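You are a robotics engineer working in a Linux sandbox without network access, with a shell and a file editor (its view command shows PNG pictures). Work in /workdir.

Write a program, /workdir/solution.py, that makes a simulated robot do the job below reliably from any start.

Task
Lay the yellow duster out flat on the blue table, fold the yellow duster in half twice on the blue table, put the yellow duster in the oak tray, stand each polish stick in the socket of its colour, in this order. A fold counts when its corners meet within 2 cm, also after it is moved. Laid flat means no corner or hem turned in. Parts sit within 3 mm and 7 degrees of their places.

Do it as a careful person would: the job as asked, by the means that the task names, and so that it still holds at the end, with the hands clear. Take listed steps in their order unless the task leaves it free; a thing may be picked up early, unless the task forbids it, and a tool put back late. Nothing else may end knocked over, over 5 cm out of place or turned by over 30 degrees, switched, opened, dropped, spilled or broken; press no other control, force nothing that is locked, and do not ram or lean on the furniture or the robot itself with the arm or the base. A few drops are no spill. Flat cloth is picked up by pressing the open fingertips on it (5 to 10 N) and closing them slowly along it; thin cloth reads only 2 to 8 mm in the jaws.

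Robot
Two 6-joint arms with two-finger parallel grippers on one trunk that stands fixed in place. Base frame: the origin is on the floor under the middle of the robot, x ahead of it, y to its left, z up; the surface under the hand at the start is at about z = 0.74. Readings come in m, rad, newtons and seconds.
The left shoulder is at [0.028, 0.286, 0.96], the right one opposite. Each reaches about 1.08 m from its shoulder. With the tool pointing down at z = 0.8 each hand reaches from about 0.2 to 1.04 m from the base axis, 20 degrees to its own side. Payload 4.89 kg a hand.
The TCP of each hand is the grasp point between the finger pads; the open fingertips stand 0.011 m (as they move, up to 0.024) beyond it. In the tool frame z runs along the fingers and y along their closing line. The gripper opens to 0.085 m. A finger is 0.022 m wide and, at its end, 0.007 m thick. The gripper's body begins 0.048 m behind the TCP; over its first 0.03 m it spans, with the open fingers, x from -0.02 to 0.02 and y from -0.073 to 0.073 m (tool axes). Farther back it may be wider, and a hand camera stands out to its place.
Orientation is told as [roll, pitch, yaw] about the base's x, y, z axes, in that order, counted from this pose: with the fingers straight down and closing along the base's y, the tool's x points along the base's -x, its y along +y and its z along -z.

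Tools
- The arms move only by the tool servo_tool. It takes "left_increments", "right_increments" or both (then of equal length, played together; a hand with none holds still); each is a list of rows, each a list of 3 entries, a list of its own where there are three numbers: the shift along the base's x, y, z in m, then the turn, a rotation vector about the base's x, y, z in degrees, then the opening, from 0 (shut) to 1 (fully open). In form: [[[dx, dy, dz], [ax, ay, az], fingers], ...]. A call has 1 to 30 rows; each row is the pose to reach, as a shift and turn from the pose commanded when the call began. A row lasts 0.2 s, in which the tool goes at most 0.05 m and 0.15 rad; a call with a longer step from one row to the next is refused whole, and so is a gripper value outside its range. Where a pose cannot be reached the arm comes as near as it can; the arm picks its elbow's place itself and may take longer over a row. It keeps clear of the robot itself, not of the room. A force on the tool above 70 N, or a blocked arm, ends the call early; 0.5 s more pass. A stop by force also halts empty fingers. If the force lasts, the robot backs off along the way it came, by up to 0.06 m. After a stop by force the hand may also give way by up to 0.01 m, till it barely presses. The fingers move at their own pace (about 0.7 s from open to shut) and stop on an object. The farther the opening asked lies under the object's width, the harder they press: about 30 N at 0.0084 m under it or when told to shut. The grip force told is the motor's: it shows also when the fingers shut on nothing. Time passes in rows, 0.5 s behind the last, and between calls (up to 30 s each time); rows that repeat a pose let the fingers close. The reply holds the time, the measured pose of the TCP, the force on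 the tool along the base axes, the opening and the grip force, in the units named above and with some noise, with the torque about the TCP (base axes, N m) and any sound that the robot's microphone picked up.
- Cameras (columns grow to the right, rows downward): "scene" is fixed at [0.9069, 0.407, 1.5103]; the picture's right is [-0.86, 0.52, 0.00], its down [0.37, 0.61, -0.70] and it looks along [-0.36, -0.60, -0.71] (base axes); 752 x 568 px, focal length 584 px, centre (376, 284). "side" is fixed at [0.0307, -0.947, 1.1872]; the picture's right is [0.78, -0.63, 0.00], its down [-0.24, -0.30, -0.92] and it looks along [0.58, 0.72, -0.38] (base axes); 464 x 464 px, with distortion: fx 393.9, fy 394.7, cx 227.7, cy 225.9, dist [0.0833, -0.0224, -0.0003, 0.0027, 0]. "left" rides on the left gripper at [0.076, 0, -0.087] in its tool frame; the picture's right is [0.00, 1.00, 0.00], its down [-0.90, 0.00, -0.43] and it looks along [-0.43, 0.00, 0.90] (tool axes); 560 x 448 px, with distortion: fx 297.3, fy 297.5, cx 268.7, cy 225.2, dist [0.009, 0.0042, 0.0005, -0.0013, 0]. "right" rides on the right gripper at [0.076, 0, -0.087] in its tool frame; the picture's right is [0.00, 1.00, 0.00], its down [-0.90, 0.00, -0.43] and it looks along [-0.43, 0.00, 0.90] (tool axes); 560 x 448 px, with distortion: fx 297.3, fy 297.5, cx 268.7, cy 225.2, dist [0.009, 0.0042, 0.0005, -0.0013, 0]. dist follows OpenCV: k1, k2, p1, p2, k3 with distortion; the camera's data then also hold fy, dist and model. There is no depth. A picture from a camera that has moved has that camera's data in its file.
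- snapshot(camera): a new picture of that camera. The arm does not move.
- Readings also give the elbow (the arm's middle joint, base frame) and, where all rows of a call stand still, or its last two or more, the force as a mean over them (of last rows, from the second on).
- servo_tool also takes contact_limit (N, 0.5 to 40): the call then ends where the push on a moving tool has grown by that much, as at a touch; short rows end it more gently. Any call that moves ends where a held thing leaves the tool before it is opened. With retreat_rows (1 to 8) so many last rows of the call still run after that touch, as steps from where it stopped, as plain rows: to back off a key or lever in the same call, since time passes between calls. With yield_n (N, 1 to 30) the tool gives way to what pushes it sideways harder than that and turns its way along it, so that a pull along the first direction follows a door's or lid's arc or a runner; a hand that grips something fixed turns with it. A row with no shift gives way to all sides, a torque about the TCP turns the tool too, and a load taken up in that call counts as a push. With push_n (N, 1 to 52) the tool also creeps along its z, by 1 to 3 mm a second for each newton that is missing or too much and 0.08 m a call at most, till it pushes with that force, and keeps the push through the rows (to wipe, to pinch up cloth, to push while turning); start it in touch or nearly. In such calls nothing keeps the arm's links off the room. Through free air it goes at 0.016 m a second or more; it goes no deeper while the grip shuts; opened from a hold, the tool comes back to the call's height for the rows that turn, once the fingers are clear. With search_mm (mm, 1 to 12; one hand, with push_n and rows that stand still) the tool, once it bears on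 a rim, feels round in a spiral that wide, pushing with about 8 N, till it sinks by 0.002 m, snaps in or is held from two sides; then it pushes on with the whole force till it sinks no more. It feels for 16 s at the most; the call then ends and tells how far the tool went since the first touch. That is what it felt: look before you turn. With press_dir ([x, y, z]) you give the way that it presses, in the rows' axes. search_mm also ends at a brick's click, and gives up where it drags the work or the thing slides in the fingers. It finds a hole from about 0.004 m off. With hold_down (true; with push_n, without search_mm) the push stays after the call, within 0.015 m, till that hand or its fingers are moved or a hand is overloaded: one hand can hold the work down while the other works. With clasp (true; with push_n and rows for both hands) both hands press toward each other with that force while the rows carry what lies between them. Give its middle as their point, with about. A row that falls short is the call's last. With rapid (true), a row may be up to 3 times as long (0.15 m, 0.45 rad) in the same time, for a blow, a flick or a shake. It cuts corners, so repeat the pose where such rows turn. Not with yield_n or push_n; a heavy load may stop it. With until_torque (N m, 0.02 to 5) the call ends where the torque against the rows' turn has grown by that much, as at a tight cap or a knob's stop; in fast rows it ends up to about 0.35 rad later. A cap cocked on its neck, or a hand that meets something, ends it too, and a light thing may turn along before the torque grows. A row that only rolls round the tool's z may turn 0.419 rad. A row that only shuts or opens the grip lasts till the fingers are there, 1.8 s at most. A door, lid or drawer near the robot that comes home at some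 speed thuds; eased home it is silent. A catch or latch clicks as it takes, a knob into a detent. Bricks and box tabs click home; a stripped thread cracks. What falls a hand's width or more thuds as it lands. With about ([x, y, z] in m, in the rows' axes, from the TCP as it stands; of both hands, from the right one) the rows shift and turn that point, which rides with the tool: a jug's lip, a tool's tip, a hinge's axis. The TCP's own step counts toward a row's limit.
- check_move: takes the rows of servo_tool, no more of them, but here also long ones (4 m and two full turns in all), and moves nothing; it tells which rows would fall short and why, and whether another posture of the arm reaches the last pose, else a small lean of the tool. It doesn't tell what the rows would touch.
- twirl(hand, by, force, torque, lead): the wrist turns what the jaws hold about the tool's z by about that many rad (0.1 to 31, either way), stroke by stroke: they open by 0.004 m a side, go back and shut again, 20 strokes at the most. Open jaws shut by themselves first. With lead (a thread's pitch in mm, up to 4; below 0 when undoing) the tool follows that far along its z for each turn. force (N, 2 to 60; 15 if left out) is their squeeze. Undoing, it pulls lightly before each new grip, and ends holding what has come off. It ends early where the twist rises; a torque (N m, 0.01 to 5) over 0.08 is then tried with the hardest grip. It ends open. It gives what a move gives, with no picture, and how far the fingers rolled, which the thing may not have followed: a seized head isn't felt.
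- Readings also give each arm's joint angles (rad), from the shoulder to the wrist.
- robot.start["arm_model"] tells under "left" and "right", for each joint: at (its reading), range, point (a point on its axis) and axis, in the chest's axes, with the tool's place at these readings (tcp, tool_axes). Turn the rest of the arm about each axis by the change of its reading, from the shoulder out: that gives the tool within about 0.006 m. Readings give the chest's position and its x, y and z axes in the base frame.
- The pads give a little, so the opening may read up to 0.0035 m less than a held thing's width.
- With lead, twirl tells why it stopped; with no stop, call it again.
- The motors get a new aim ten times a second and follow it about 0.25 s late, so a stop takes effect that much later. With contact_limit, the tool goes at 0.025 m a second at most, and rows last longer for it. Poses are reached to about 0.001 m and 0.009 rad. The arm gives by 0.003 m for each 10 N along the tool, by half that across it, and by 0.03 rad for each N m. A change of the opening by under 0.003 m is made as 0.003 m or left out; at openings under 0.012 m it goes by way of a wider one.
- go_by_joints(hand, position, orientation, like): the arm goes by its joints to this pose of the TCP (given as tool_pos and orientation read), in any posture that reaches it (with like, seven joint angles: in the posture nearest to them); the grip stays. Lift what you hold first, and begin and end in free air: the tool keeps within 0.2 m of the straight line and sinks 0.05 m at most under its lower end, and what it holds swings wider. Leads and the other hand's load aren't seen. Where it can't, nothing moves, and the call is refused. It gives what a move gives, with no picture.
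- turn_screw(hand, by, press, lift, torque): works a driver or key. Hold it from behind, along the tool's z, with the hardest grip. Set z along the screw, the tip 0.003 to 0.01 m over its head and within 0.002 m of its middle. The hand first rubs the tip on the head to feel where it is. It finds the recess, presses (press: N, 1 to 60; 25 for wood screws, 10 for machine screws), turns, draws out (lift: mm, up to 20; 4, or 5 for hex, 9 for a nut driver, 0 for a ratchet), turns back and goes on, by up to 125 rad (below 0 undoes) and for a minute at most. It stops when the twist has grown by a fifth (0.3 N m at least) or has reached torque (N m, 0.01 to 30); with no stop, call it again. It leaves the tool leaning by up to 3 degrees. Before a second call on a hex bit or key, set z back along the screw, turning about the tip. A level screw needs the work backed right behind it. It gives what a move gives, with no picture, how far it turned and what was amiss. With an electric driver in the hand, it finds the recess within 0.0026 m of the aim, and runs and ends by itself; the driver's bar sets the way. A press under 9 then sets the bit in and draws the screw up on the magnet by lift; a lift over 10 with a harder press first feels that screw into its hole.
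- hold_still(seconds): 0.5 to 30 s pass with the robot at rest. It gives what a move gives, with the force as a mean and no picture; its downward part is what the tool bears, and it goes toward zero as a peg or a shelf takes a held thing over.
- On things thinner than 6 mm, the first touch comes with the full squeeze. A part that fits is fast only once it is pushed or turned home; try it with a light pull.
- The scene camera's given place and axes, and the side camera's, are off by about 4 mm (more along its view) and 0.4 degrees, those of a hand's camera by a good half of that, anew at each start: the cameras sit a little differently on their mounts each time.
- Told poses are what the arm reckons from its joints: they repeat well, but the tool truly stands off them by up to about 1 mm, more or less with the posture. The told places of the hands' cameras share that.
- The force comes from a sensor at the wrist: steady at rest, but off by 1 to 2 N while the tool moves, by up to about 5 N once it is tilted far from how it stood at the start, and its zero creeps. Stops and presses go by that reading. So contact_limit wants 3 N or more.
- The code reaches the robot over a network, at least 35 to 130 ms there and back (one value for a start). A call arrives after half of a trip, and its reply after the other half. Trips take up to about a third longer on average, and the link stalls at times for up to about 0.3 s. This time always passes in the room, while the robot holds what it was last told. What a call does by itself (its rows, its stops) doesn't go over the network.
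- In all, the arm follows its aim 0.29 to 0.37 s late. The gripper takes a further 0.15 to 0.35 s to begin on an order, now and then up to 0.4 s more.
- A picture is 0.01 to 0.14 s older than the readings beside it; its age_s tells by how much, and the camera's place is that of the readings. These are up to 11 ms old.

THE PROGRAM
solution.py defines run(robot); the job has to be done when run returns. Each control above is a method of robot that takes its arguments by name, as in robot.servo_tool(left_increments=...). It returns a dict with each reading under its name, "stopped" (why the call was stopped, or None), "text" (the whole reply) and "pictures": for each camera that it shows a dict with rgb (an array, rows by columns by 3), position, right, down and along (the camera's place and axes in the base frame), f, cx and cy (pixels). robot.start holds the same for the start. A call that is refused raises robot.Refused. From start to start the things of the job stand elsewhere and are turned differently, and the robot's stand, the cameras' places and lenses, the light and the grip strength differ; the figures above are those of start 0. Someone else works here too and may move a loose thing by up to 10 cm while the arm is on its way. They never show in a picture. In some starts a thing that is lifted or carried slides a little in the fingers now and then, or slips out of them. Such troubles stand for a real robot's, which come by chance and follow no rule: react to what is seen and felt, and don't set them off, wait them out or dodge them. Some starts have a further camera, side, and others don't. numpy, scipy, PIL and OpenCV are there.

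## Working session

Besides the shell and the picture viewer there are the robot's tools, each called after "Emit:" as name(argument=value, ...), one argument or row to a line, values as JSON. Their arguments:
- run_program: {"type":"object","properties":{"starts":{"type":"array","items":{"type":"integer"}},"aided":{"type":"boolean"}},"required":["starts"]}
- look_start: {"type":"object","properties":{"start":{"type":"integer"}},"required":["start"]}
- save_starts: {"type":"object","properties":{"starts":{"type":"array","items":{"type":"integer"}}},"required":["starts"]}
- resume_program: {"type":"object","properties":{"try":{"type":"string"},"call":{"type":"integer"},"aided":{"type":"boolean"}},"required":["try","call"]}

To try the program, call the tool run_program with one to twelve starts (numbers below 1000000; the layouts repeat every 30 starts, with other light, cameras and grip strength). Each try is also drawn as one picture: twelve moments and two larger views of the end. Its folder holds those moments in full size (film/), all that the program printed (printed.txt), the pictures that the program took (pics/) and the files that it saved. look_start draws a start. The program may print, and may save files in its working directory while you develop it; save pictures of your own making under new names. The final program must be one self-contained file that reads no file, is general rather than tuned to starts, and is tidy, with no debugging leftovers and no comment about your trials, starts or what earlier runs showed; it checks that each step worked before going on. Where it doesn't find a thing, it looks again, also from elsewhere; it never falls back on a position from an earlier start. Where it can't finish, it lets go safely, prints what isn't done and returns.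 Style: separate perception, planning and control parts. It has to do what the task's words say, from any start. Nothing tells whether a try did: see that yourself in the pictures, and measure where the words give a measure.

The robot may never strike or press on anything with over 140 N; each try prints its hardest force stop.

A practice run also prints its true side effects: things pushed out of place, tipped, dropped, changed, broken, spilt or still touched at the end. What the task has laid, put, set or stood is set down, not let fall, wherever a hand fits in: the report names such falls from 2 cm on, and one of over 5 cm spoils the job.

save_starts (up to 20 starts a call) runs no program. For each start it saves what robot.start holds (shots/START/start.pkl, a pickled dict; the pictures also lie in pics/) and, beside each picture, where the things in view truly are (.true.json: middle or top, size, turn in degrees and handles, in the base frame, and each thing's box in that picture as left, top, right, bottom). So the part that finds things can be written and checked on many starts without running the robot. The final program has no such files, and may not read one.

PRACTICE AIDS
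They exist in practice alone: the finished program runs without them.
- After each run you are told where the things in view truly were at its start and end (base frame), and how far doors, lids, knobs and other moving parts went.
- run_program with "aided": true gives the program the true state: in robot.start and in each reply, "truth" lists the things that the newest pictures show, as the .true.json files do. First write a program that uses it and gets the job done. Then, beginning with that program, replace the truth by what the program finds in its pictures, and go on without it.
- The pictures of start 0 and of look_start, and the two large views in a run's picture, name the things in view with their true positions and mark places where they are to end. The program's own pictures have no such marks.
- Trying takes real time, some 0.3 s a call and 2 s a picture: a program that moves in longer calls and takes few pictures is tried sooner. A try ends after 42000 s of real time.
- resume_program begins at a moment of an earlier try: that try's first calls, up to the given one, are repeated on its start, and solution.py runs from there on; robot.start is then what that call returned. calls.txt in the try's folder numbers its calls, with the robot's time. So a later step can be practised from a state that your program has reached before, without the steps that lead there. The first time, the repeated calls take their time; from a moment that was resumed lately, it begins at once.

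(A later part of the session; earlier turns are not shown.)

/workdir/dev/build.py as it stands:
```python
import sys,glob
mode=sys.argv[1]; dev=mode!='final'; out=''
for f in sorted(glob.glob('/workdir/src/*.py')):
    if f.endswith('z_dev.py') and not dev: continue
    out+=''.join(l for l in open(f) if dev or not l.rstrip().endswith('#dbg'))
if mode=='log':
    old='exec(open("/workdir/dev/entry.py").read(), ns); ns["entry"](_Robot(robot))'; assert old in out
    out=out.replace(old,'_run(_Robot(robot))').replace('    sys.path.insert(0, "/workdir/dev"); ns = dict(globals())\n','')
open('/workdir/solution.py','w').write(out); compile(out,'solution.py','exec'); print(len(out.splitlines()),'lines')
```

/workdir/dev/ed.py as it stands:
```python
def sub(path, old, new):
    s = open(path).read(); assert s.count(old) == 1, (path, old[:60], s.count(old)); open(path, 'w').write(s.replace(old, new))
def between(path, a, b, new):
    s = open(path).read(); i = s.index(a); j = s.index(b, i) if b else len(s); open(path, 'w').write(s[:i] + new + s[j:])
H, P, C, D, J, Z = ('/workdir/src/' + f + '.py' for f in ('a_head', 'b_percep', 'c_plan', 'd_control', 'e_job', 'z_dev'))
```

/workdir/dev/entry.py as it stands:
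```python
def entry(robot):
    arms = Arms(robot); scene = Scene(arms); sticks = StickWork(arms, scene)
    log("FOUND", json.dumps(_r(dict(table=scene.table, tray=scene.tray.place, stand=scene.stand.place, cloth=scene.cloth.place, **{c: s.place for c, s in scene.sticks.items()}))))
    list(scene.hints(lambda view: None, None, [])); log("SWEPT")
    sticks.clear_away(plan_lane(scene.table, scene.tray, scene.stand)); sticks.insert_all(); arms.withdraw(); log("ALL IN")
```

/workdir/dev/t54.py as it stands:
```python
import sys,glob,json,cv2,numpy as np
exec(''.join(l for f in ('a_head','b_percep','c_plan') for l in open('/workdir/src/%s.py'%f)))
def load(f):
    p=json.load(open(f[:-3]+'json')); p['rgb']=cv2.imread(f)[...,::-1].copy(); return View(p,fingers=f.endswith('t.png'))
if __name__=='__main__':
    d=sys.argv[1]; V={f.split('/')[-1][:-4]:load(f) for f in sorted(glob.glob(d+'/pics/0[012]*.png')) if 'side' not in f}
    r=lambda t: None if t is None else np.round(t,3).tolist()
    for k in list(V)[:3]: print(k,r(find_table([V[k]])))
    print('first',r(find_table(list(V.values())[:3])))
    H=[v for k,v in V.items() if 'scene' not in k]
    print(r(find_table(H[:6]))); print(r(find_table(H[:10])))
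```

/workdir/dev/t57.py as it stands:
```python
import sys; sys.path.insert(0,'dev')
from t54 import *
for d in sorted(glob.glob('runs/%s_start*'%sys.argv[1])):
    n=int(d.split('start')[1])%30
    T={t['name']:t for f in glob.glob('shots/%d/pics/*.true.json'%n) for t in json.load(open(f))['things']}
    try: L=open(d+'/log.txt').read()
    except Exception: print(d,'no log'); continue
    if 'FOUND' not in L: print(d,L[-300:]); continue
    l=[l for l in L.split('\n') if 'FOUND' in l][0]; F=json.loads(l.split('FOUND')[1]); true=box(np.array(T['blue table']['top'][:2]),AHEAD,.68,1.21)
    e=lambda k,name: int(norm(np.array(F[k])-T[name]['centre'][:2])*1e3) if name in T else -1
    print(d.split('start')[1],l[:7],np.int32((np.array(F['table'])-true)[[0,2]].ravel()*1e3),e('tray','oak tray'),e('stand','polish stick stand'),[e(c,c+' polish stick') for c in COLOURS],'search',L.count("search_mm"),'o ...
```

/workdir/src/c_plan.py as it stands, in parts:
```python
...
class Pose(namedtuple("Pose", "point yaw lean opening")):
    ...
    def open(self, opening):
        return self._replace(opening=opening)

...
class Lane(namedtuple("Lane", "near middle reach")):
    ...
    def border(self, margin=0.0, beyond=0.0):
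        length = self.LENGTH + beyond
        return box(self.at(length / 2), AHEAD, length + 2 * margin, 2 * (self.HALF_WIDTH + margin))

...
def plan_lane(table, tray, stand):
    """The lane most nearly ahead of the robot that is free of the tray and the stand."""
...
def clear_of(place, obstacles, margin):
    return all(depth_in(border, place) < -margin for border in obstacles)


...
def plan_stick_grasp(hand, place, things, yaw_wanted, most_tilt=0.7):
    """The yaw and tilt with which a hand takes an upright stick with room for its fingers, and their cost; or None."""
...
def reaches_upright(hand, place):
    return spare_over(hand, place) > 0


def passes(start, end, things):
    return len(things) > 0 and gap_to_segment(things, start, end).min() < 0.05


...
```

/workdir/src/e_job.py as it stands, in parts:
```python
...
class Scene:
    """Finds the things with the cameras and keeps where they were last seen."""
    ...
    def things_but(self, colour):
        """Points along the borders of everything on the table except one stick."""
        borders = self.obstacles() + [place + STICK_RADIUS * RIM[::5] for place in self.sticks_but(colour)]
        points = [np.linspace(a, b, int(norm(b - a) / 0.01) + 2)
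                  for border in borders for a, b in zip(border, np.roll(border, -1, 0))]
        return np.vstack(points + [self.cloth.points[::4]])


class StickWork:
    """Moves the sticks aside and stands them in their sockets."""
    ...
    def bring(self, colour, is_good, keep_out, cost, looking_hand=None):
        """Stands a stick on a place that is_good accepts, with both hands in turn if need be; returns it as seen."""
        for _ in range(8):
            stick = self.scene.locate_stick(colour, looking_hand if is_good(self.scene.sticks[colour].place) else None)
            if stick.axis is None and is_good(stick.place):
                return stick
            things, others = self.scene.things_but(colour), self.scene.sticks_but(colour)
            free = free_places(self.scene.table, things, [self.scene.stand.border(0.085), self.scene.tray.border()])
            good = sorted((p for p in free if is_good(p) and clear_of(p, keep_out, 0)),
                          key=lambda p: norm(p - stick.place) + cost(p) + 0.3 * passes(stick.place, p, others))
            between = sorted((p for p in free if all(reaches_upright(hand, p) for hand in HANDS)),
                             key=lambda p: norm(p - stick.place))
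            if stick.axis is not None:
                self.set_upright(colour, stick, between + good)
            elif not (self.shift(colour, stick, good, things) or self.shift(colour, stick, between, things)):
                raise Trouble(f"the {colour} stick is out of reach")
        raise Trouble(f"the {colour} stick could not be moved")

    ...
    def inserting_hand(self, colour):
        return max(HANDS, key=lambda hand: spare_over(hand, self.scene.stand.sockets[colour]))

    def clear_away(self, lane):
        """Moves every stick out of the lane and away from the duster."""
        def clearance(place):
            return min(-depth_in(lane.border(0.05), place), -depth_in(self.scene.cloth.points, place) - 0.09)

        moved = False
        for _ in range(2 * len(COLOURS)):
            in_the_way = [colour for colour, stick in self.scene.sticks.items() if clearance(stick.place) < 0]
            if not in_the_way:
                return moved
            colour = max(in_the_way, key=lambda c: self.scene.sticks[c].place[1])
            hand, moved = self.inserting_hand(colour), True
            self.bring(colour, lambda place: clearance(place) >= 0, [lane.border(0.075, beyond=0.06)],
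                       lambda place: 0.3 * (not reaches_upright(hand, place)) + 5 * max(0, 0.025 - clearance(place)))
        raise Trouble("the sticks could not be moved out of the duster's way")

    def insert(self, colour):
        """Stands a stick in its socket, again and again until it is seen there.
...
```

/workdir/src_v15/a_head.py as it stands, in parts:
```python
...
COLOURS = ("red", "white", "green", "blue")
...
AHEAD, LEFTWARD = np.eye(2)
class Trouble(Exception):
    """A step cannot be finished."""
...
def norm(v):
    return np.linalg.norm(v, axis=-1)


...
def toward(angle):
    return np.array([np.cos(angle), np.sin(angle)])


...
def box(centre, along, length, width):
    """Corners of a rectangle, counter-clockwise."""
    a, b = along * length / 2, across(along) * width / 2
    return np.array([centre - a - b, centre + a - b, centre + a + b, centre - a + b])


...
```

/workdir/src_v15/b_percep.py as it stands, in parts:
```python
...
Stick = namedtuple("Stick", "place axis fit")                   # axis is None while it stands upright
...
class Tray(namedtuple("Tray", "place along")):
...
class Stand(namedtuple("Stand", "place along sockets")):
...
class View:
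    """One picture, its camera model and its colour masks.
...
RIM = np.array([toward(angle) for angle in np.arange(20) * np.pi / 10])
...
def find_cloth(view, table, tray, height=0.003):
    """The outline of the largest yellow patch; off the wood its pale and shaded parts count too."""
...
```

Emit:
run_program(
  starts=[525,526,527,528,529,530,531,534,536,539,541,542],
  aided=true,
)

```text
start 525: the program ran to its end; ended at 378 s after 236 calls; force stops 0; side effects: none; picture: runs/102_start525/film.png
truly, at the start (base frame, m): yellow duster middle [0.478, 0.253, 0.762], its own corners [[0.495, 0.328, 0.741], [0.563, 0.192, 0.743], [0.401, 0.243, 0.777], [0.436, 0.341, 0.741]], 30% lying open; blue table top [0.698, -0.005, 0.74], turned -90.0 degrees; duster tray top [0.493, -0.238, 0.745], turned -94.0 degrees; red polish stick middle [0.807, 0.317, 0.77], turned 101.0 degrees; white polish stick middle [0.794, 0.236, 0.77], turned -46.0 degrees; green polish stick middle [0.785, 0.389, 0.77], turned -8.0 degrees; blue polish stick middle [0.711, 0.376, 0.77], turned -98.0 degrees; oak tray middle [0.493, -0.238, 0.754], turned -94.0 degrees; polish stick stand middle [0.688, -0.295, 0.754], turned -90.0 degrees
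truly, at the end (base frame, m): yellow duster middle [0.478, 0.248, 0.755], its own corners [[0.524, 0.337, 0.741], [0.568, 0.192, 0.741], [0.403, 0.245, 0.762], [0.436, 0.341, 0.741]], 32% lying open; blue table top [0.698, -0.005, 0.74], turned -90.0 degrees; duster tray top [0.493, -0.238, 0.745], turned -94.0 degrees; red polish stick middle [0.688, -0.224, 0.778], turned 101.0 degrees; white polish stick middle [0.688, -0.272, 0.778], turned -52.0 degrees; green polish stick middle [0.688, -0.32, 0.778], turned -10.0 degrees; blue polish stick middle [0.688, -0.368, 0.778], turned -99.0 degrees

start 526: the program ran to its end; ended at 370 s after 237 calls; force stops 0; side effects: none; picture: runs/102_start526/film.png
truly, at the start (base frame, m): yellow duster middle [0.676, -0.016, 0.755], its own corners [[0.703, 0.059, 0.741], [0.761, -0.072, 0.741], [0.624, -0.02, 0.774], [0.628, 0.049, 0.741]], 37% lying open; blue table top [0.848, -0.255, 0.74], turned -90.0 degrees; duster tray top [0.659, -0.493, 0.745], turned -90.0 degrees; red polish stick middle [0.848, 0.073, 0.77], turned 2.0 degrees; white polish stick middle [0.809, -0.075, 0.77], turned 45.0 degrees; green polish stick middle [0.943, 0.15, 0.77], turned 56.0 degrees; blue polish stick middle [0.92, -0.044, 0.77], turned 124.0 degrees; oak tray middle [0.659, -0.493, 0.754], turned -90.0 degrees
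truly, at the end (base frame, m): yellow duster middle [0.676, -0.016, 0.755], its own corners [[0.703, 0.059, 0.741], [0.761, -0.072, 0.741], [0.624, -0.02, 0.774], [0.628, 0.049, 0.741]], 37% lying open; blue table top [0.848, -0.255, 0.74], turned -90.0 degrees; duster tray top [0.659, -0.493, 0.745], turned -90.0 degrees; red polish stick middle [0.838, -0.473, 0.778], turned 3.0 degrees; white polish stick middle [0.838, -0.52, 0.778], turned 45.0 degrees; green polish stick middle [0.839, -0.569, 0.778], turned 56.0 degrees; blue polish stick middle [0.838, -0.617, 0.778], turned 124.0 degrees; oak tray middle [0.659, -0.493, 0.754], turned -90.0 degrees

start 527: the program ran to its end; ended at 320 s after 205 calls; force stops 0; side effects: none; picture: runs/102_start527/film.png
truly, at the start (base frame, m): yellow duster middle [0.526, 0.129, 0.756], its own corners [[0.556, 0.213, 0.742], [0.607, 0.066, 0.741], [0.456, 0.131, 0.75], [0.486, 0.214, 0.741]], 37% lying open; blue table top [0.698, -0.105, 0.74], turned -90.0 degrees; duster tray top [0.531, -0.332, 0.745], turned -90.0 degrees; red polish stick middle [0.715, 0.077, 0.77], turned -50.0 degrees; white polish stick middle [0.791, 0.108, 0.77], turned -143.0 degrees; green polish stick middle [0.747, 0.195, 0.77], turned -133.0 degrees; blue polish stick middle [0.693, 0.234, 0.77], turned -48.0 degrees; polish stick stand middle [0.688, -0.395, 0.754], turned -90.0 degrees; oak tray middle [0.531, -0.332, 0.754], turned -90.0 degrees
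truly, at the end (base frame, m): yellow duster middle [0.526, 0.129, 0.756], its own corners [[0.556, 0.213, 0.742], [0.607, 0.066, 0.741], [0.456, 0.131, 0.75], [0.486, 0.214, 0.741]], 37% lying open; blue table top [0.698, -0.105, 0.74], turned -90.0 degrees; duster tray top [0.531, -0.332, 0.745], turned -90.0 degrees; red polish stick middle [0.688, -0.322, 0.778], turned -50.0 degrees; white polish stick middle [0.687, -0.371, 0.778], turned -144.0 degrees; green polish stick middle [0.689, -0.419, 0.778], turned -131.0 degrees; blue polish stick middle [0.688, -0.468, 0.778], turned -47.0 degrees; oak tray middle [0.531, -0.332, 0.754], turned -90.0 degrees

start 528: the program ran to its end; ended at 315 s after 199 calls; force stops 0; side effects: none; picture: runs/102_start528/film.png
truly, at the start (base frame, m): yellow duster middle [0.593, 0.196, 0.756], its own corners [[0.636, 0.254, 0.741], [0.654, 0.116, 0.741], [0.543, 0.202, 0.758], [0.564, 0.272, 0.741]], 36% lying open; blue table top [0.798, -0.055, 0.74], turned -90.0 degrees; duster tray top [0.581, -0.349, 0.745], turned -93.0 degrees; red polish stick middle [0.769, 0.073, 0.77], turned 71.0 degrees; white polish stick middle [0.627, 0.339, 0.77], turned 174.0 degrees; green polish stick middle [0.654, 0.044, 0.77], turned 56.0 degrees; blue polish stick middle [0.816, 0.331, 0.77], turned -62.0 degrees; oak tray middle [0.581, -0.349, 0.754], turned -93.0 degrees; polish stick stand middle [0.788, -0.345, 0.754], turned -90.0 degrees
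truly, at the end (base frame, m): yellow duster middle [0.593, 0.194, 0.754], its own corners [[0.635, 0.256, 0.741], [0.654, 0.116, 0.741], [0.54, 0.201, 0.756], [0.564, 0.272, 0.741]], 37% lying open; blue table top [0.798, -0.055, 0.74], turned -90.0 degrees; duster tray top [0.581, -0.349, 0.745], turned -93.0 degrees; red polish stick middle [0.789, -0.273, 0.778], turned 75.0 degrees; white polish stick middle [0.788, -0.321, 0.778], turned 169.0 degrees; green polish stick middle [0.788, -0.37, 0.778], turned 56.0 degrees; blue polish stick middle [0.788, -0.418, 0.778], turned -57.0 degrees; oak tray middle [0.581, -0.349, 0.754], turned -93.0 degrees

start 529: the program ran to its end; ended at 370 s after 220 calls; force stops 0; side effects: none; picture: runs/102_start529/film.png
truly, at the start (base frame, m): yellow duster middle [0.578, 0.098, 0.757], its own corners [[0.622, 0.16, 0.741], [0.639, 0.02, 0.741], [0.536, 0.099, 0.78], [0.534, 0.18, 0.741]], 35% lying open; blue table top [0.698, -0.155, 0.74], turned -90.0 degrees; duster tray top [0.506, -0.45, 0.745], turned -79.0 degrees; red polish stick middle [0.834, 0.266, 0.77], turned 13.0 degrees; white polish stick middle [0.773, 0.183, 0.77], turned -106.0 degrees; green polish stick middle [0.659, 0.271, 0.77], turned 123.0 degrees; blue polish stick middle [0.846, 0.025, 0.77], turned 50.0 degrees; polish stick stand middle [0.688, -0.445, 0.754], turned -90.0 degrees; oak tray middle [0.506, -0.45, 0.754], turned -79.0 degrees
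truly, at the end (base frame, m): yellow duster middle [0.578, 0.098, 0.757], its own corners [[0.622, 0.16, 0.741], [0.639, 0.02, 0.741], [0.536, 0.099, 0.78], [0.534, 0.18, 0.741]], 35% lying open; blue table top [0.698, -0.155, 0.74], turned -90.0 degrees; duster tray top [0.506, -0.45, 0.745], turned -79.0 degrees; red polish stick middle [0.688, -0.374, 0.778], turned 13.0 degrees; white polish stick middle [0.688, -0.421, 0.778], turned -106.0 degrees; green polish stick middle [0.689, -0.47, 0.778], turned 123.0 degrees; blue polish stick middle [0.688, -0.516, 0.778], turned 49.0 degrees; oak tray middle [0.506, -0.45, 0.754], turned -79.0 degrees; polish stick stand middle [0.688, -0.445, 0.754], turned -90.0 degrees
truly, parts that move: door lever turns from 0 (shut) to 40 (open) degrees: -0 at the start, -0 to -0 on the way, -0 at the end

start 530: the program ran to its end; ended at 191 s after 141 calls; force stops 0; side effects: none; picture: runs/102_start530/film.png
truly, at the start (base frame, m): yellow duster middle [0.422, 0.202, 0.758], its own corners [[0.493, 0.262, 0.746], [0.456, 0.099, 0.741], [0.38, 0.213, 0.79], [0.399, 0.28, 0.741]], 34% lying open; blue table top [0.648, -0.105, 0.74], turned -90.0 degrees; duster tray top [0.455, -0.336, 0.745], turned -82.0 degrees; red polish stick middle [0.629, 0.119, 0.77], turned 38.0 degrees; white polish stick middle [0.738, 0.212, 0.77], turned -51.0 degrees; green polish stick middle [0.77, 0.059, 0.77], turned 168.0 degrees; blue polish stick middle [0.673, 0.033, 0.77], turned 98.0 degrees; polish stick stand middle [0.638, -0.395, 0.754], turned -90.0 degrees; oak tray middle [0.455, -0.336, 0.754], turned -82.0 degrees
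truly, at the end (base frame, m): yellow duster middle [0.422, 0.202, 0.758], its own corners [[0.493, 0.262, 0.746], [0.456, 0.099, 0.741], [0.38, 0.213, 0.79], [0.399, 0.28, 0.741]], 34% lying open; blue table top [0.648, -0.105, 0.74], turned -90.0 degrees; duster tray top [0.455, -0.336, 0.745], turned -82.0 degrees; red polish stick middle [0.629, 0.119, 0.77], turned 38.0 degrees; white polish stick middle [0.499, 0.351, 0.77], turned -57.0 degrees; green polish stick middle [0.77, 0.059, 0.77], turned 168.0 degrees; blue polish stick middle [0.673, 0.033, 0.77], turned 98.0 degrees; oak tray middle [0.455, -0.336, 0.754], turned -82.0 degrees; polish stick stand middle [0.638, -0.395, 0.754], turned -90.0 degrees
truly, parts that move: door lever turns from 0 (shut) to 40 (open) degrees: -0 at the start, -0 to -0 on the way, -0 at the end

start 531: the program ran to its end; ended at 311 s after 211 calls; force stops 0; side effects: none; picture: runs/102_start531/film.png
truly, at the start (base frame, m): yellow duster middle [0.456, 0.145, 0.758], its own corners [[0.505, 0.198, 0.741], [0.517, 0.066, 0.741], [0.404, 0.154, 0.772], [0.429, 0.22, 0.741]], 35% lying open; blue table top [0.698, -0.105, 0.74], turned -90.0 degrees; duster tray top [0.524, -0.312, 0.745], turned -98.0 degrees; red polish stick middle [0.776, -0.013, 0.77], turned -79.0 degrees; white polish stick middle [0.578, -0.034, 0.77], turned -114.0 degrees; green polish stick middle [0.832, 0.256, 0.77], turned 6.0 degrees; blue polish stick middle [0.702, 0.341, 0.77], turned -57.0 degrees; oak tray middle [0.524, -0.312, 0.754], turned -98.0 degrees; polish stick stand middle [0.688, -0.395, 0.754], turned -90.0 degrees
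truly, at the end (base frame, m): yellow duster middle [0.456, 0.145, 0.758], its own corners [[0.505, 0.198, 0.741], [0.517, 0.066, 0.741], [0.404, 0.154, 0.772], [0.429, 0.22, 0.741]], 35% lying open; blue table top [0.698, -0.105, 0.74], turned -90.0 degrees; duster tray top [0.524, -0.312, 0.745], turned -98.0 degrees; red polish stick middle [0.688, -0.323, 0.778], turned -79.0 degrees; white polish stick middle [0.688, -0.371, 0.778], turned -114.0 degrees; green polish stick middle [0.688, -0.42, 0.778], turned 8.0 degrees; blue polish stick middle [0.688, -0.468, 0.778], turned -56.0 degrees; oak tray middle [0.524, -0.312, 0.754], turned -98.0 degrees
truly, parts that move: door lever turns from 0 (shut) to 40 (open) degrees: -0 at the start, -0 to -0 on the way, -0 at the end

start 534: the program ran to its end; ended at 341 s after 214 calls; force stops 0; side effects: none; picture: runs/102_start534/film.png
truly, at the start (base frame, m): yellow duster middle [0.436, 0.198, 0.759], its own corners [[0.476, 0.247, 0.746], [0.463, 0.109, 0.741], [0.401, 0.219, 0.772], [0.432, 0.293, 0.741]], 31% lying open; blue table top [0.648, -0.105, 0.74], turned -90.0 degrees; duster tray top [0.446, -0.379, 0.745], turned -100.0 degrees; red polish stick middle [0.488, -0.026, 0.77], turned 156.0 degrees; white polish stick middle [0.744, 0.093, 0.77], turned -131.0 degrees; green polish stick middle [0.567, 0.374, 0.77], turned 115.0 degrees; blue polish stick middle [0.763, -0.038, 0.77], turned -125.0 degrees; oak tray middle [0.446, -0.379, 0.754], turned -100.0 degrees; polish stick stand middle [0.638, -0.395, 0.754], turned -90.0 degrees
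truly, at the end (base frame, m): yellow duster middle [0.436, 0.198, 0.759], its own corners [[0.476, 0.247, 0.746], [0.463, 0.109, 0.741], [0.401, 0.219, 0.772], [0.432, 0.293, 0.741]], 31% lying open; blue table top [0.648, -0.105, 0.74], turned -90.0 degrees; duster tray top [0.446, -0.379, 0.745], turned -100.0 degrees; red polish stick middle [0.639, -0.323, 0.778], turned 155.0 degrees; white polish stick middle [0.638, -0.371, 0.778], turned -130.0 degrees; green polish stick middle [0.638, -0.419, 0.778], turned 116.0 degrees; blue polish stick middle [0.639, -0.466, 0.778], turned -126.0 degrees; oak tray middle [0.446, -0.379, 0.754], turned -100.0 degrees; polish stick stand middle [0.638, -0.395, 0.754], turned -90.0 degrees

start 536: the program ran to its end; ended at 292 s after 194 calls; force stops 0; side effects: none; picture: runs/102_start536/film.png
truly, at the start (base frame, m): yellow duster middle [0.529, 0.141, 0.762], its own corners [[0.578, 0.195, 0.741], [0.581, 0.065, 0.741], [0.497, 0.146, 0.799], [0.495, 0.211, 0.741]], 28% lying open; blue table top [0.748, -0.155, 0.74], turned -90.0 degrees; duster tray top [0.561, -0.339, 0.745], turned -97.0 degrees; red polish stick middle [0.69, -0.042, 0.77], turned -3.0 degrees; white polish stick middle [0.805, 0.134, 0.77], turned 132.0 degrees; green polish stick middle [0.972, -0.088, 0.77], turned 178.0 degrees; blue polish stick middle [0.76, 0.004, 0.77], turned 15.0 degrees; oak tray middle [0.561, -0.339, 0.754], turned -97.0 degrees; polish stick stand middle [0.738, -0.445, 0.754], turned -90.0 degrees
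truly, at the end (base frame, m): yellow duster middle [0.529, 0.141, 0.762], its own corners [[0.578, 0.195, 0.741], [0.581, 0.065, 0.741], [0.497, 0.146, 0.799], [0.495, 0.211, 0.741]], 28% lying open; blue table top [0.748, -0.155, 0.74], turned -90.0 degrees; duster tray top [0.561, -0.339, 0.745], turned -97.0 degrees; red polish stick middle [0.738, -0.373, 0.778], turned -4.0 degrees; white polish stick middle [0.738, -0.422, 0.778], turned 131.0 degrees; green polish stick middle [0.738, -0.47, 0.778], turned 178.0 degrees; blue polish stick middle [0.738, -0.516, 0.778], turned 13.0 degrees; oak tray middle [0.561, -0.339, 0.754], turned -97.0 degrees
truly, parts that move: door lever turns from 0 (shut) to 40 (open) degrees: -0 at the start, -0 to -0 on the way, -0 at the end

start 539: the program ran to its end; ended at 338 s after 215 calls; force stops 0; side effects: none; picture: runs/102_start539/film.png
truly, at the start (base frame, m): yellow duster middle [0.541, 0.213, 0.761], its own corners [[0.607, 0.247, 0.741], [0.56, 0.115, 0.741], [0.497, 0.223, 0.783], [0.532, 0.286, 0.741]], 31% lying open; blue table top [0.698, -0.005, 0.74], turned -90.0 degrees; duster tray top [0.506, -0.329, 0.745], turned -104.0 degrees; red polish stick middle [0.901, 0.128, 0.77], turned 175.0 degrees; white polish stick middle [0.737, 0.235, 0.77], turned 159.0 degrees; green polish stick middle [0.557, 0.377, 0.77], turned -45.0 degrees; blue polish stick middle [0.759, 0.4, 0.77], turned 104.0 degrees; oak tray middle [0.506, -0.329, 0.754], turned -104.0 degrees; polish stick stand middle [0.688, -0.295, 0.754], turned -90.0 degrees
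truly, at the end (base frame, m): yellow duster middle [0.541, 0.213, 0.761], its own corners [[0.607, 0.247, 0.741], [0.56, 0.115, 0.741], [0.497, 0.223, 0.783], [0.532, 0.286, 0.741]], 31% lying open; blue table top [0.698, -0.005, 0.74], turned -90.0 degrees; duster tray top [0.506, -0.329, 0.745], turned -104.0 degrees; red polish stick middle [0.69, -0.223, 0.778], turned 164.0 degrees; white polish stick middle [0.689, -0.27, 0.778], turned 159.0 degrees; green polish stick middle [0.689, -0.318, 0.778], turned -46.0 degrees; blue polish stick middle [0.689, -0.367, 0.778], turned 102.0 degrees; oak tray middle [0.506, -0.329, 0.754], turned -104.0 degrees

start 541: the program ran to its end; ended at 318 s after 205 calls; force stops 0; side effects: none; picture: runs/102_start541/film.png
truly, at the start (base frame, m): yellow duster middle [0.486, 0.228, 0.758], its own corners [[0.535, 0.279, 0.741], [0.532, 0.141, 0.741], [0.447, 0.233, 0.782], [0.448, 0.306, 0.741]], 35% lying open; blue table top [0.648, -0.055, 0.74], turned -90.0 degrees; duster tray top [0.465, -0.325, 0.745], turned -95.0 degrees; red polish stick middle [0.619, 0.07, 0.77], turned -119.0 degrees; white polish stick middle [0.634, 0.365, 0.77], turned -109.0 degrees; green polish stick middle [0.709, 0.196, 0.77], turned -141.0 degrees; blue polish stick middle [0.727, 0.38, 0.77], turned 157.0 degrees; oak tray middle [0.465, -0.325, 0.754], turned -95.0 degrees; polish stick stand middle [0.638, -0.345, 0.754], turned -90.0 degrees
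truly, at the end (base frame, m): yellow duster middle [0.486, 0.228, 0.758], its own corners [[0.535, 0.279, 0.741], [0.532, 0.141, 0.741], [0.447, 0.233, 0.782], [0.448, 0.306, 0.741]], 35% lying open; blue table top [0.648, -0.055, 0.74], turned -90.0 degrees; duster tray top [0.465, -0.325, 0.745], turned -95.0 degrees; red polish stick middle [0.638, -0.273, 0.778], turned -118.0 degrees; white polish stick middle [0.638, -0.321, 0.778], turned -105.0 degrees; green polish stick middle [0.638, -0.369, 0.778], turned -143.0 degrees; blue polish stick middle [0.638, -0.417, 0.778], turned 158.0 degrees; oak tray middle [0.465, -0.325, 0.754], turned -95.0 degrees; polish stick stand middle [0.638, -0.345, 0.754], turned -90.0 degrees

start 542: the program ran to its end; ended at 432 s after 257 calls; force stops 0; side effects: none; picture: runs/102_start542/film.png
truly, at the start (base frame, m): yellow duster middle [0.718, 0.658, 0.768], its own corners [[0.714, 0.7, 0.741], [0.79, 0.6, 0.741], [0.66, 0.626, 0.78], [0.701, 0.708, 0.741]], 22% lying open; blue table top [0.848, 0.345, 0.74], turned -90.0 degrees; duster tray top [0.645, 0.072, 0.745], turned -81.0 degrees; red polish stick middle [0.971, 0.662, 0.77], turned -11.0 degrees; white polish stick middle [0.807, 0.353, 0.77], turned 119.0 degrees; green polish stick middle [0.879, 0.485, 0.77], turned -137.0 degrees; blue polish stick middle [0.76, 0.722, 0.77], turned 41.0 degrees; oak tray middle [0.645, 0.072, 0.754], turned -81.0 degrees
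truly, at the end (base frame, m): yellow duster middle [0.71, 0.665, 0.759], its own corners [[0.718, 0.705, 0.741], [0.79, 0.598, 0.741], [0.642, 0.632, 0.77], [0.702, 0.706, 0.741]], 28% lying open; blue table top [0.848, 0.345, 0.74], turned -90.0 degrees; duster tray top [0.645, 0.072, 0.745], turned -81.0 degrees; red polish stick middle [0.839, 0.126, 0.778], turned -11.0 degrees; white polish stick middle [0.838, 0.079, 0.778], turned -35.0 degrees; green polish stick middle [0.839, 0.031, 0.778], turned -145.0 degrees; blue polish stick middle [0.838, -0.018, 0.778], turned 40.0 degrees
A stick slipped out of the fingers; it is looked for and taken again.
A stick slipped out of the fingers; it is looked for and taken again.
```

```bash
cd /workdir; cp solution_v16.py solution.py; python3 dev/t57.py 102
```

```text
525 [ 38.8| [ 12 -10   6   0] 2 2 [1, 1, 1, 2] search 0 ok
526 [ 63.1| [  7 -10   7   5] 2 -1 [3, 3, 3, 3] search 0 ok
527 [ 39.1| [ 7 -5  2 10] 2 2 [3, 4, 4, 2] search 0 ok
528 [ 39.8| [  2 -10   6   5] 8 -1 [5, 2, 6, 5] search 0 ok
529 [ 40.0| [ 12 -10   6   5] 3 3 [1, 0, 1, 2] search 1 ok
530 [ 37.4| [ 7 -5  7  0] 2 1 [4, 7, 2, 3] search 0 e(place)))
               ^^^^^^^^^^^^^^^^^^^^^^^^^^^^^^^^^^^^^^^^^^^^^^^^^^^^^^^^^^^^^^^^^^^^^^^^^^^^^^^^^^^^^^^^^^^^^^
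  File "solution.py", line 1709, in bring
    raise Trouble(f"the {colour} stick could not be moved")
<run_path>.Trouble: the white stick could not be moved

[191.1| 168|141] END

531 [ 52.8| [  7 -10   6  10] 2 0 [4, 3, 4, 4] search 0 ok
534 [ 54.2| [12 -5 12 10] 0 1 [3, 2, 3, 2] search 3 ok
536 [ 38.7| [ 12 -10  16   5] 2 -1 [6, 5, 1, 5] search 0 ok
539 [ 53.0| [  7 -10   6   0] 2 2 [4, 3, 3, 2] search 1 ok
541 [ 53.5| [  7 -10   7   5] 1 0 [2, 1, 2, 1] search 0 ok
542 [ 60.9| [  7 -10   7  10] 3 -1 [3, 6, 4, 3] search 0 ok
```

```bash
cd /workdir; grep -v CLOTH runs/102_start530/log.txt | sed -n '/SWEPT/,/Traceback/p' | cut -c1-170 | head -28; grep -n "def find_stick" -A34 src/b_percep.py
```

```text
[ 85.8|  83|69] SWEPT
[ 90.3|  87|71] stick white [[0.738, 0.208], None, 0.975] [[0.738, 0.212, 0.77], 0]
[ 90.3|  87|71] shift white left [[0.738, 0.208, 0.773], 0.0, [0.0, -0.0], 0.046] [0.5, 0.35] 0.006
[ 96.9|  92|74] grasp left 0.026 39.0
[101.2|  96|76] set down [0.2, 0.128, 0.6]
[105.0| 100|80] stick white [[0.5, 0.346], None, 0.973] [[0.5, 0.35, 0.77], 0]
[105.0| 100|80] shift white left [[0.5, 0.346, 0.773], 0.0, [0.0, -0.0], 0.046] [0.5, 0.35] 0.006
[111.2| 104|83] grasp left 0.026 39.1
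[113.7| 106|85] set down [0.5, -0.048, 0.1]
[117.6| 110|89] stick white [[0.5, 0.346], None, 0.975] [[0.5, 0.35, 0.77], 0]
[117.6| 110|89] shift white left [[0.5, 0.346, 0.773], 0.0, [0.0, -0.0], 0.046] [0.5, 0.35] 0.006
[125.0| 115|92] grasp left 0.026 38.5
[127.5| 118|94] set down [0.604, 0.252, 0.0]
[131.2| 121|98] stick white [[0.5, 0.346], None, 0.968] [[0.5, 0.351, 0.77], 0]
[131.2| 121|98] shift white left [[0.5, 0.346, 0.773], 0.0, [0.0, -0.0], 0.046] [0.5, 0.35] 0.006
[136.9| 125|101] grasp left 0.026 39.1
[139.2| 127|103] set down [0.252, -0.78, 5.5]
[143.1| 130|107] stick white [[0.501, 0.345], None, 0.973] [[0.5, 0.35, 0.77], 0]
[143.1| 131|107] shift white left [[0.501, 0.345, 0.773], 0.0, [0.0, -0.0], 0.046] [0.5, 0.35] 0.006
[148.7| 134|110] grasp left 0.026 39.1
[151.3| 137|112] set down [0.4, -0.2, 0.5]
[154.9| 140|116] stick white [[0.5, 0.346], None, 0.973] [[0.5, 0.35, 0.77], 0]
[154.9| 141|116] shift white left [[0.5, 0.346, 0.773], 0.0, [0.0, -0.0], 0.046] [0.5, 0.35] 0.006
[161.0| 145|119] grasp left 0.026 38.2
[163.6| 147|121] set down [0.448, -0.452, 0.6]
[167.3| 150|125] stick white [[0.5, 0.346], None, 0.97] [[0.5, 0.35, 0.77], 0]
[167.3| 151|125] shift white left [[0.5, 0.346, 0.773], 0.0, [0.0, -0.0], 0.046] [0.5, 0.35] 0.006
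[173.6| 154|128] grasp left 0.026 39.2
341:def find_stick(view, colour, table, stand):
342-    """The stick of this colour, upright or lying, anywhere but on the stand; None if it is not seen well.
343-
344-    From a slant the two ways of lying look much alike, and upright is preferred the more.
345-    """
346-    found, off_socket = [], ~view.silhouette(socket_ring(stand.sockets[colour], 0.004))
347-    for patch, middle in colour_patches(view, colour, table, off_socket):
348-        place, fit = fit_body(view, patch, standing_stick, view.place_of(middle, STICK_LENGTH / 2))
349-        level = np.array([view.place_of(pixel, STICK_RADIUS) for pixel in patch[:, 0]])
350-        guess = np.r_[view.place_of(middle, STICK_RADIUS), heading(fit_line(level)[1]) * STICK_LENGTH]
351-        pose, lying_fit = fit_body(view, patch, lying_stick, guess)
352-        if lying_fit > fit + 0.05 + 0.15 * norm(view.slant(place)):
353-            found.append(Stick(pose[:2], toward(pose[2] / STICK_LENGTH), lying_fit))
354-        else:
355-            found.append(Stick(place, None, fit))
356-    good = [stick for stick in found if stick.fit > 0.76 and depth_in(stand.border(), stick.place) < 0]
357-    return max(good, key=lambda stick: stick.fit, default=None)
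358-
359-
360-# The duster
361-
362-class Outline:
363-    """The duster's outline on the table, counter-clockwise in even steps."""
364-
365-    STEP = 0.002
366-
367-    def __init__(self, border, view, height):
368-        if cv2.contourArea(np.float32(border), True) < 0:
369-            border = border[::-1]
370-        border = sum(np.roll(border, k, 0) for k in range(-2, 3)) / 5
371-        ring = np.vstack([border, border[:1]])
372-        run = np.r_[0, np.cumsum(norm(np.diff(ring, axis=0)))]
373-        self.points = np.stack([np.interp(np.arange(0, run[-1], self.STEP), run, ring[:, i]) for i in (0, 1)], 1)
374-        self.area = area_of(self.points)
375-        self.cover = self.area / CLOTH_SIDE ** 2
```

```bash
cd /workdir; sed -n '/^def spare_over/,/^def carrying_height/p' src/c_plan.py | head -90; sed -n '/def insert(self/,/def sight_socket/p' src/e_job.py | tail -6
```

```text
def spare_over(hand, place):
    """The reach that is left when the hand carries an upright stick over a place."""
    return reach_to_spare(hand, stick_pose(place, 0, 0).moved(rise=0.09))


def reaches_upright(hand, place):
    return spare_over(hand, place) > 0


def passes(start, end, things):
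    return len(things) > 0 and gap_to_segment(things, start, end).min() < 0.05


def carrying_height(start, end, things, sticks):
                    log("put back")  #dbg
                    self.set_down(hand, low.at(low.point, pose.height))
                    scene.sticks[colour], search_mm = Stick(low.point[:2], None, 1.0), WIDE_SEARCH
        raise Trouble(f"the {colour} stick is not in its socket")

    def sight_socket(self, hand, colour, yaw):
```

```bash
cd /workdir; sed -n '/^def plan_stick_grasp/,/^def spare_over/p' src/c_plan.py | head -70; grep -n "def free_places" -A8 src/c_plan.py; grep -n "def plan_lane" -A16 src/c_plan.py
```

```text
def plan_stick_grasp(hand, place, things, yaw_wanted, most_tilt=0.7):
    """The yaw and tilt with which a hand takes an upright stick with room for its fingers, and their cost; or None."""
    options = []
    for yaw in np.radians(np.arange(-120, 121, 15)):
        tilt = next((t for t in -np.arange(0, most_tilt + 1e-6, 0.05)
                     if reach_to_spare(hand, stick_pose(place, yaw, t).moved(rise=0.08)) > 0), None)
        if tilt is not None:
            cramped = max(0, 0.015 - room_for_fingers(stick_pose(place, yaw, tilt), things))
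            options.append((100 * cramped + abs(tilt) + 0.05 * abs(yaw - yaw_wanted), yaw, tilt))
    return min(options, default=None)


def plan_set_down(hand, places, yaw, tilt, things):
    """The first of the places where a stick held at this tilt can be stood, with the pose for it; or None."""
    for place in places:
        for swing in np.radians((0, 20, -20, 45, -45, 70, -70, 90, -90)):
            pose = stick_pose(place, yaw + swing, tilt)
            body = [place + toward(pose.yaw) * np.sin(tilt) * back for back in (0, 0.2)]
            roomy = not len(things) or abs(tilt) < 0.5 or gap_to_segment(things, *body).min() > 0.06
            if roomy and min(reach_to_spare(hand, pose), reach_to_spare(hand, pose.moved(rise=0.08))) > 0:
                return place, pose
    return None


def free_places(table, things, keep_out):
    """Places on the table where a stick can stand and be taken again."""
    low, high = table.min(0) + 0.045, table.max(0) - (0.1, 0.045)
    places = map(np.array, product(*(np.arange(a, b, 0.02) for a, b in zip(low, high))))
    return [place for place in places
            if clear_of(place, keep_out, 0) and (not len(things) or norm(things - place).min() > 0.06)]


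def spare_over(hand, place):
592:def free_places(table, things, keep_out):
593-    """Places on the table where a stick can stand and be taken again."""
594-    low, high = table.min(0) + 0.045, table.max(0) - (0.1, 0.045)
595-    places = map(np.array, product(*(np.arange(a, b, 0.02) for a, b in zip(low, high))))
596-    return [place for place in places
597-            if clear_of(place, keep_out, 0) and (not len(things) or norm(things - place).min() > 0.06)]
598-
599-
600-def spare_over(hand, place):
202:def plan_lane(table, tray, stand):
203-    """The lane most nearly ahead of the robot that is free of the tray and the stand."""
204-    (near, right), (_, left) = table.min(0), table.max(0)
205-    taken = np.vstack([tray.border(), stand.border()])[:, 1]
206-    middles = [y for y in np.arange(right + Lane.HALF_WIDTH, left - Lane.HALF_WIDTH, 0.01)
207-               if not taken.min() - Lane.HALF_WIDTH < y < taken.max() + Lane.HALF_WIDTH]
208-    if not middles:
209-        raise Trouble("there is no room to lay the duster out")
210-    lane = Lane(near, min(middles, key=lambda y: abs(y - np.clip(0, right + 0.42, left - 0.42))), Lane.LENGTH)
211-    while lane.reach > 0.25 and not can_work(track_ways(track_over_edge(lane)[-2:], Lane.SPAN), LAYING_LEAN):
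212-        lane = lane._replace(reach=lane.reach - 0.01)
213-    return lane
214-
215-
216-def splay(offset):
217-    """The lean that keeps a hand's wrist off its partner's; offset leads from their middle to the hand."""
218-    return across(unit(offset)) * 4 * max(0, 0.1 - norm(offset))
```

```bash
cd /workdir; cp -r src src_v16; python3 - <<'E'
import sys; sys.path.insert(0,'dev')
from ed import *
sub(C,'''def spare_over(hand, place):''','''def borderline(place, is_good):
    """Whether a stick on this place might not pass, since it is seen a little off."""
    return not all(is_good(place + 0.012 * spoke) for spoke in RIM[::5])


def spare_over(hand, place):''')
sub(J,'''            good = sorted((p for p in free if is_good(p) and clear_of(p, keep_out, 0)),
                          key=lambda p: norm(p - stick.place) + cost(p) + 0.3 * passes(stick.place, p, others))
''','''            good = sorted((p for p in free if is_good(p) and clear_of(p, keep_out, 0) and norm(p - stick.place) > 0.015),
                          key=lambda p: (borderline(p, is_good),
                                         norm(p - stick.place) + cost(p) + 0.3 * passes(stick.place, p, others)))
''')
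between(J,'        moved = False\n','\n    def insert(self','''        cleared = []
        while in_the_way := [colour for colour, stick in self.scene.sticks.items()
                             if colour not in cleared and clearance(stick.place) < 0]:
            colour = max(in_the_way, key=lambda c: self.scene.sticks[c].place[1])
            hand = self.inserting_hand(colour)
            self.bring(colour, lambda place: clearance(place) >= 0, [lane.border(0.075, beyond=0.06)],
                       lambda place: 0.3 * (not reaches_upright(hand, place)) + 5 * max(0, 0.025 - clearance(place)))
            cleared.append(colour)
        return cleared
''')
sub(J,'"""Moves every stick out of the lane and away from the duster."""','"""Moves every stick out of the lane and away from the duster; returns those that were in the way."""')
E
awk 'length>120 && !/#dbg/' src/[a-e]*.py
cat > dev/t58.py <<'E'
# stick planning with noisy perception and no robot: t58.py SRC seeds
import sys,glob,json,cv2,time,numpy as np,collections
from multiprocessing import Pool
exec(''.join(l for f in ('a_head','b_percep','c_plan','d_control','e_job') for l in open('/workdir/%s/%s.py'%(sys.argv[1],f)) if not l.rstrip().endswith('#dbg')))
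def one(n):
    cv2.setNumThreads(1)
    T={t['name']:t for f in glob.glob('shots/%d/pics/*.true.json'%n) for t in json.load(open(f))['things']}
    true=box(np.array(T['blue table']['top'][:2])+[.007,0],AHEAD,.68,1.22); tr=T['duster tray']; tray=Tray(np.array(tr['top'][:2]),toward(np.radians(tr['yaw'])))
    os_=[]
    for f in glob.glob('shots/%d/pics/*.png'%n):
        if 'side' in f: continue
        p=json.load(open(f[:-3]+'json')); p['rgb']=cv2.imread(f)[...,::-1].copy(); os_.append(find_cloth(View(p,fingers=f.endswith('t.png')),true,tray))
    cloth=max((o for o in os_ if o),key=lambda o:(o.whole,o.area)); out=[]
    for seed in range(int(sys.argv[2])):
        g=np.random.default_rng(seed*30+n); s=Scene.__new__(Scene); s.table=true+g.uniform(-.006,.006,2); s.tray=tray._replace(place=tray.place+g.normal(0,.003,2)); s.cloth=cloth
        sp=true.mean(0)-(.017,.29)+g.normal(0,.002,2); s.stand=Stand(sp,LEFTWARD,{c:sp+LEFTWARD*.048*(1.5-i) for i,c in enumerate(COLOURS)})
        real={c:np.array(T[c+' polish stick']['centre'][:2]) for c in COLOURS if c+' polish stick' in T}; s.sticks={c:Stick(p+g.normal(0,.004,2),None,1) for c,p in real.items()}; bias=g.normal(0,.004,2); moves=[]
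        def locate(c,hand=None):
            if s.sticks[c].fit==1.0 and c in moves: real[c]=s.sticks[c].place
            s.sticks[c]=Stick(real[c]+bias+g.normal(0,.0005,2),None,.97); locate.c=c; return s.sticks[c]
        s.locate_stick=locate; w=StickWork(None,s); w.grasp=w.carry=lambda *a:True; w.set_down=lambda *a:moves.append(locate.c); t0=time.time()
        try:
            w.clear_away(plan_lane(s.table,s.tray,s.stand))
            for c in sorted(real,key=lambda c:norm(s.sticks[c].place-sp)):
                h=w.inserting_hand(c); k=w.bring(c,lambda p:reaches_upright(h,p),[],lambda p:5*max(0,.03-spare_over(h,p)),h)
                if not plan_stick_grasp(h,k.place,s.things_but(c),0,most_tilt=0): raise Trouble('no grasp')
                s.sticks[c]=Stick(s.stand.sockets[c],None,.9)
            out.append((len(moves),time.time()-t0))
        except Trouble as e: print(n,seed,e,flush=True)
    return out
if __name__=='__main__':
    r=np.array(sum(Pool(2).map(one,range(30),1),[])); print(len(r),'ok; moves',r[:,0].mean().round(2),r[:,0].max(),'cpu',r[:,1].mean().round(1))
E
timeout 570 python3 dev/t58.py src 3
```

```text
            good = sorted((p for p in free if is_good(p) and clear_of(p, keep_out, 0) and norm(p - stick.place) > 0.015),
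90 ok; moves 5.22 8.0 cpu 3.9
```

```bash
cd /workdir; python3 - <<'E'
import sys; sys.path.insert(0,'dev')
from ed import *
sub(J,'norm(p - stick.place) > 0.015),','norm(p - stick.place) > 0.02),')
E
awk 'length>120 && !/#dbg/' src/[a-e]*.py; python3 dev/build.py final; cp solution.py solution_v17.py
timeout 200 python3 dev/t58.py src_v16 4; echo new; timeout 370 python3 dev/t58.py src 5
```

```text
2061 lines
120 ok; moves 5.23 8.0 cpu 3.0
new
150 ok; moves 5.25 8.0 cpu 3.4
```

```bash
cd /workdir; sed -i '/SWEPT/d' dev/entry.py; python3 dev/build.py dev
```

```text
2155 lines
```

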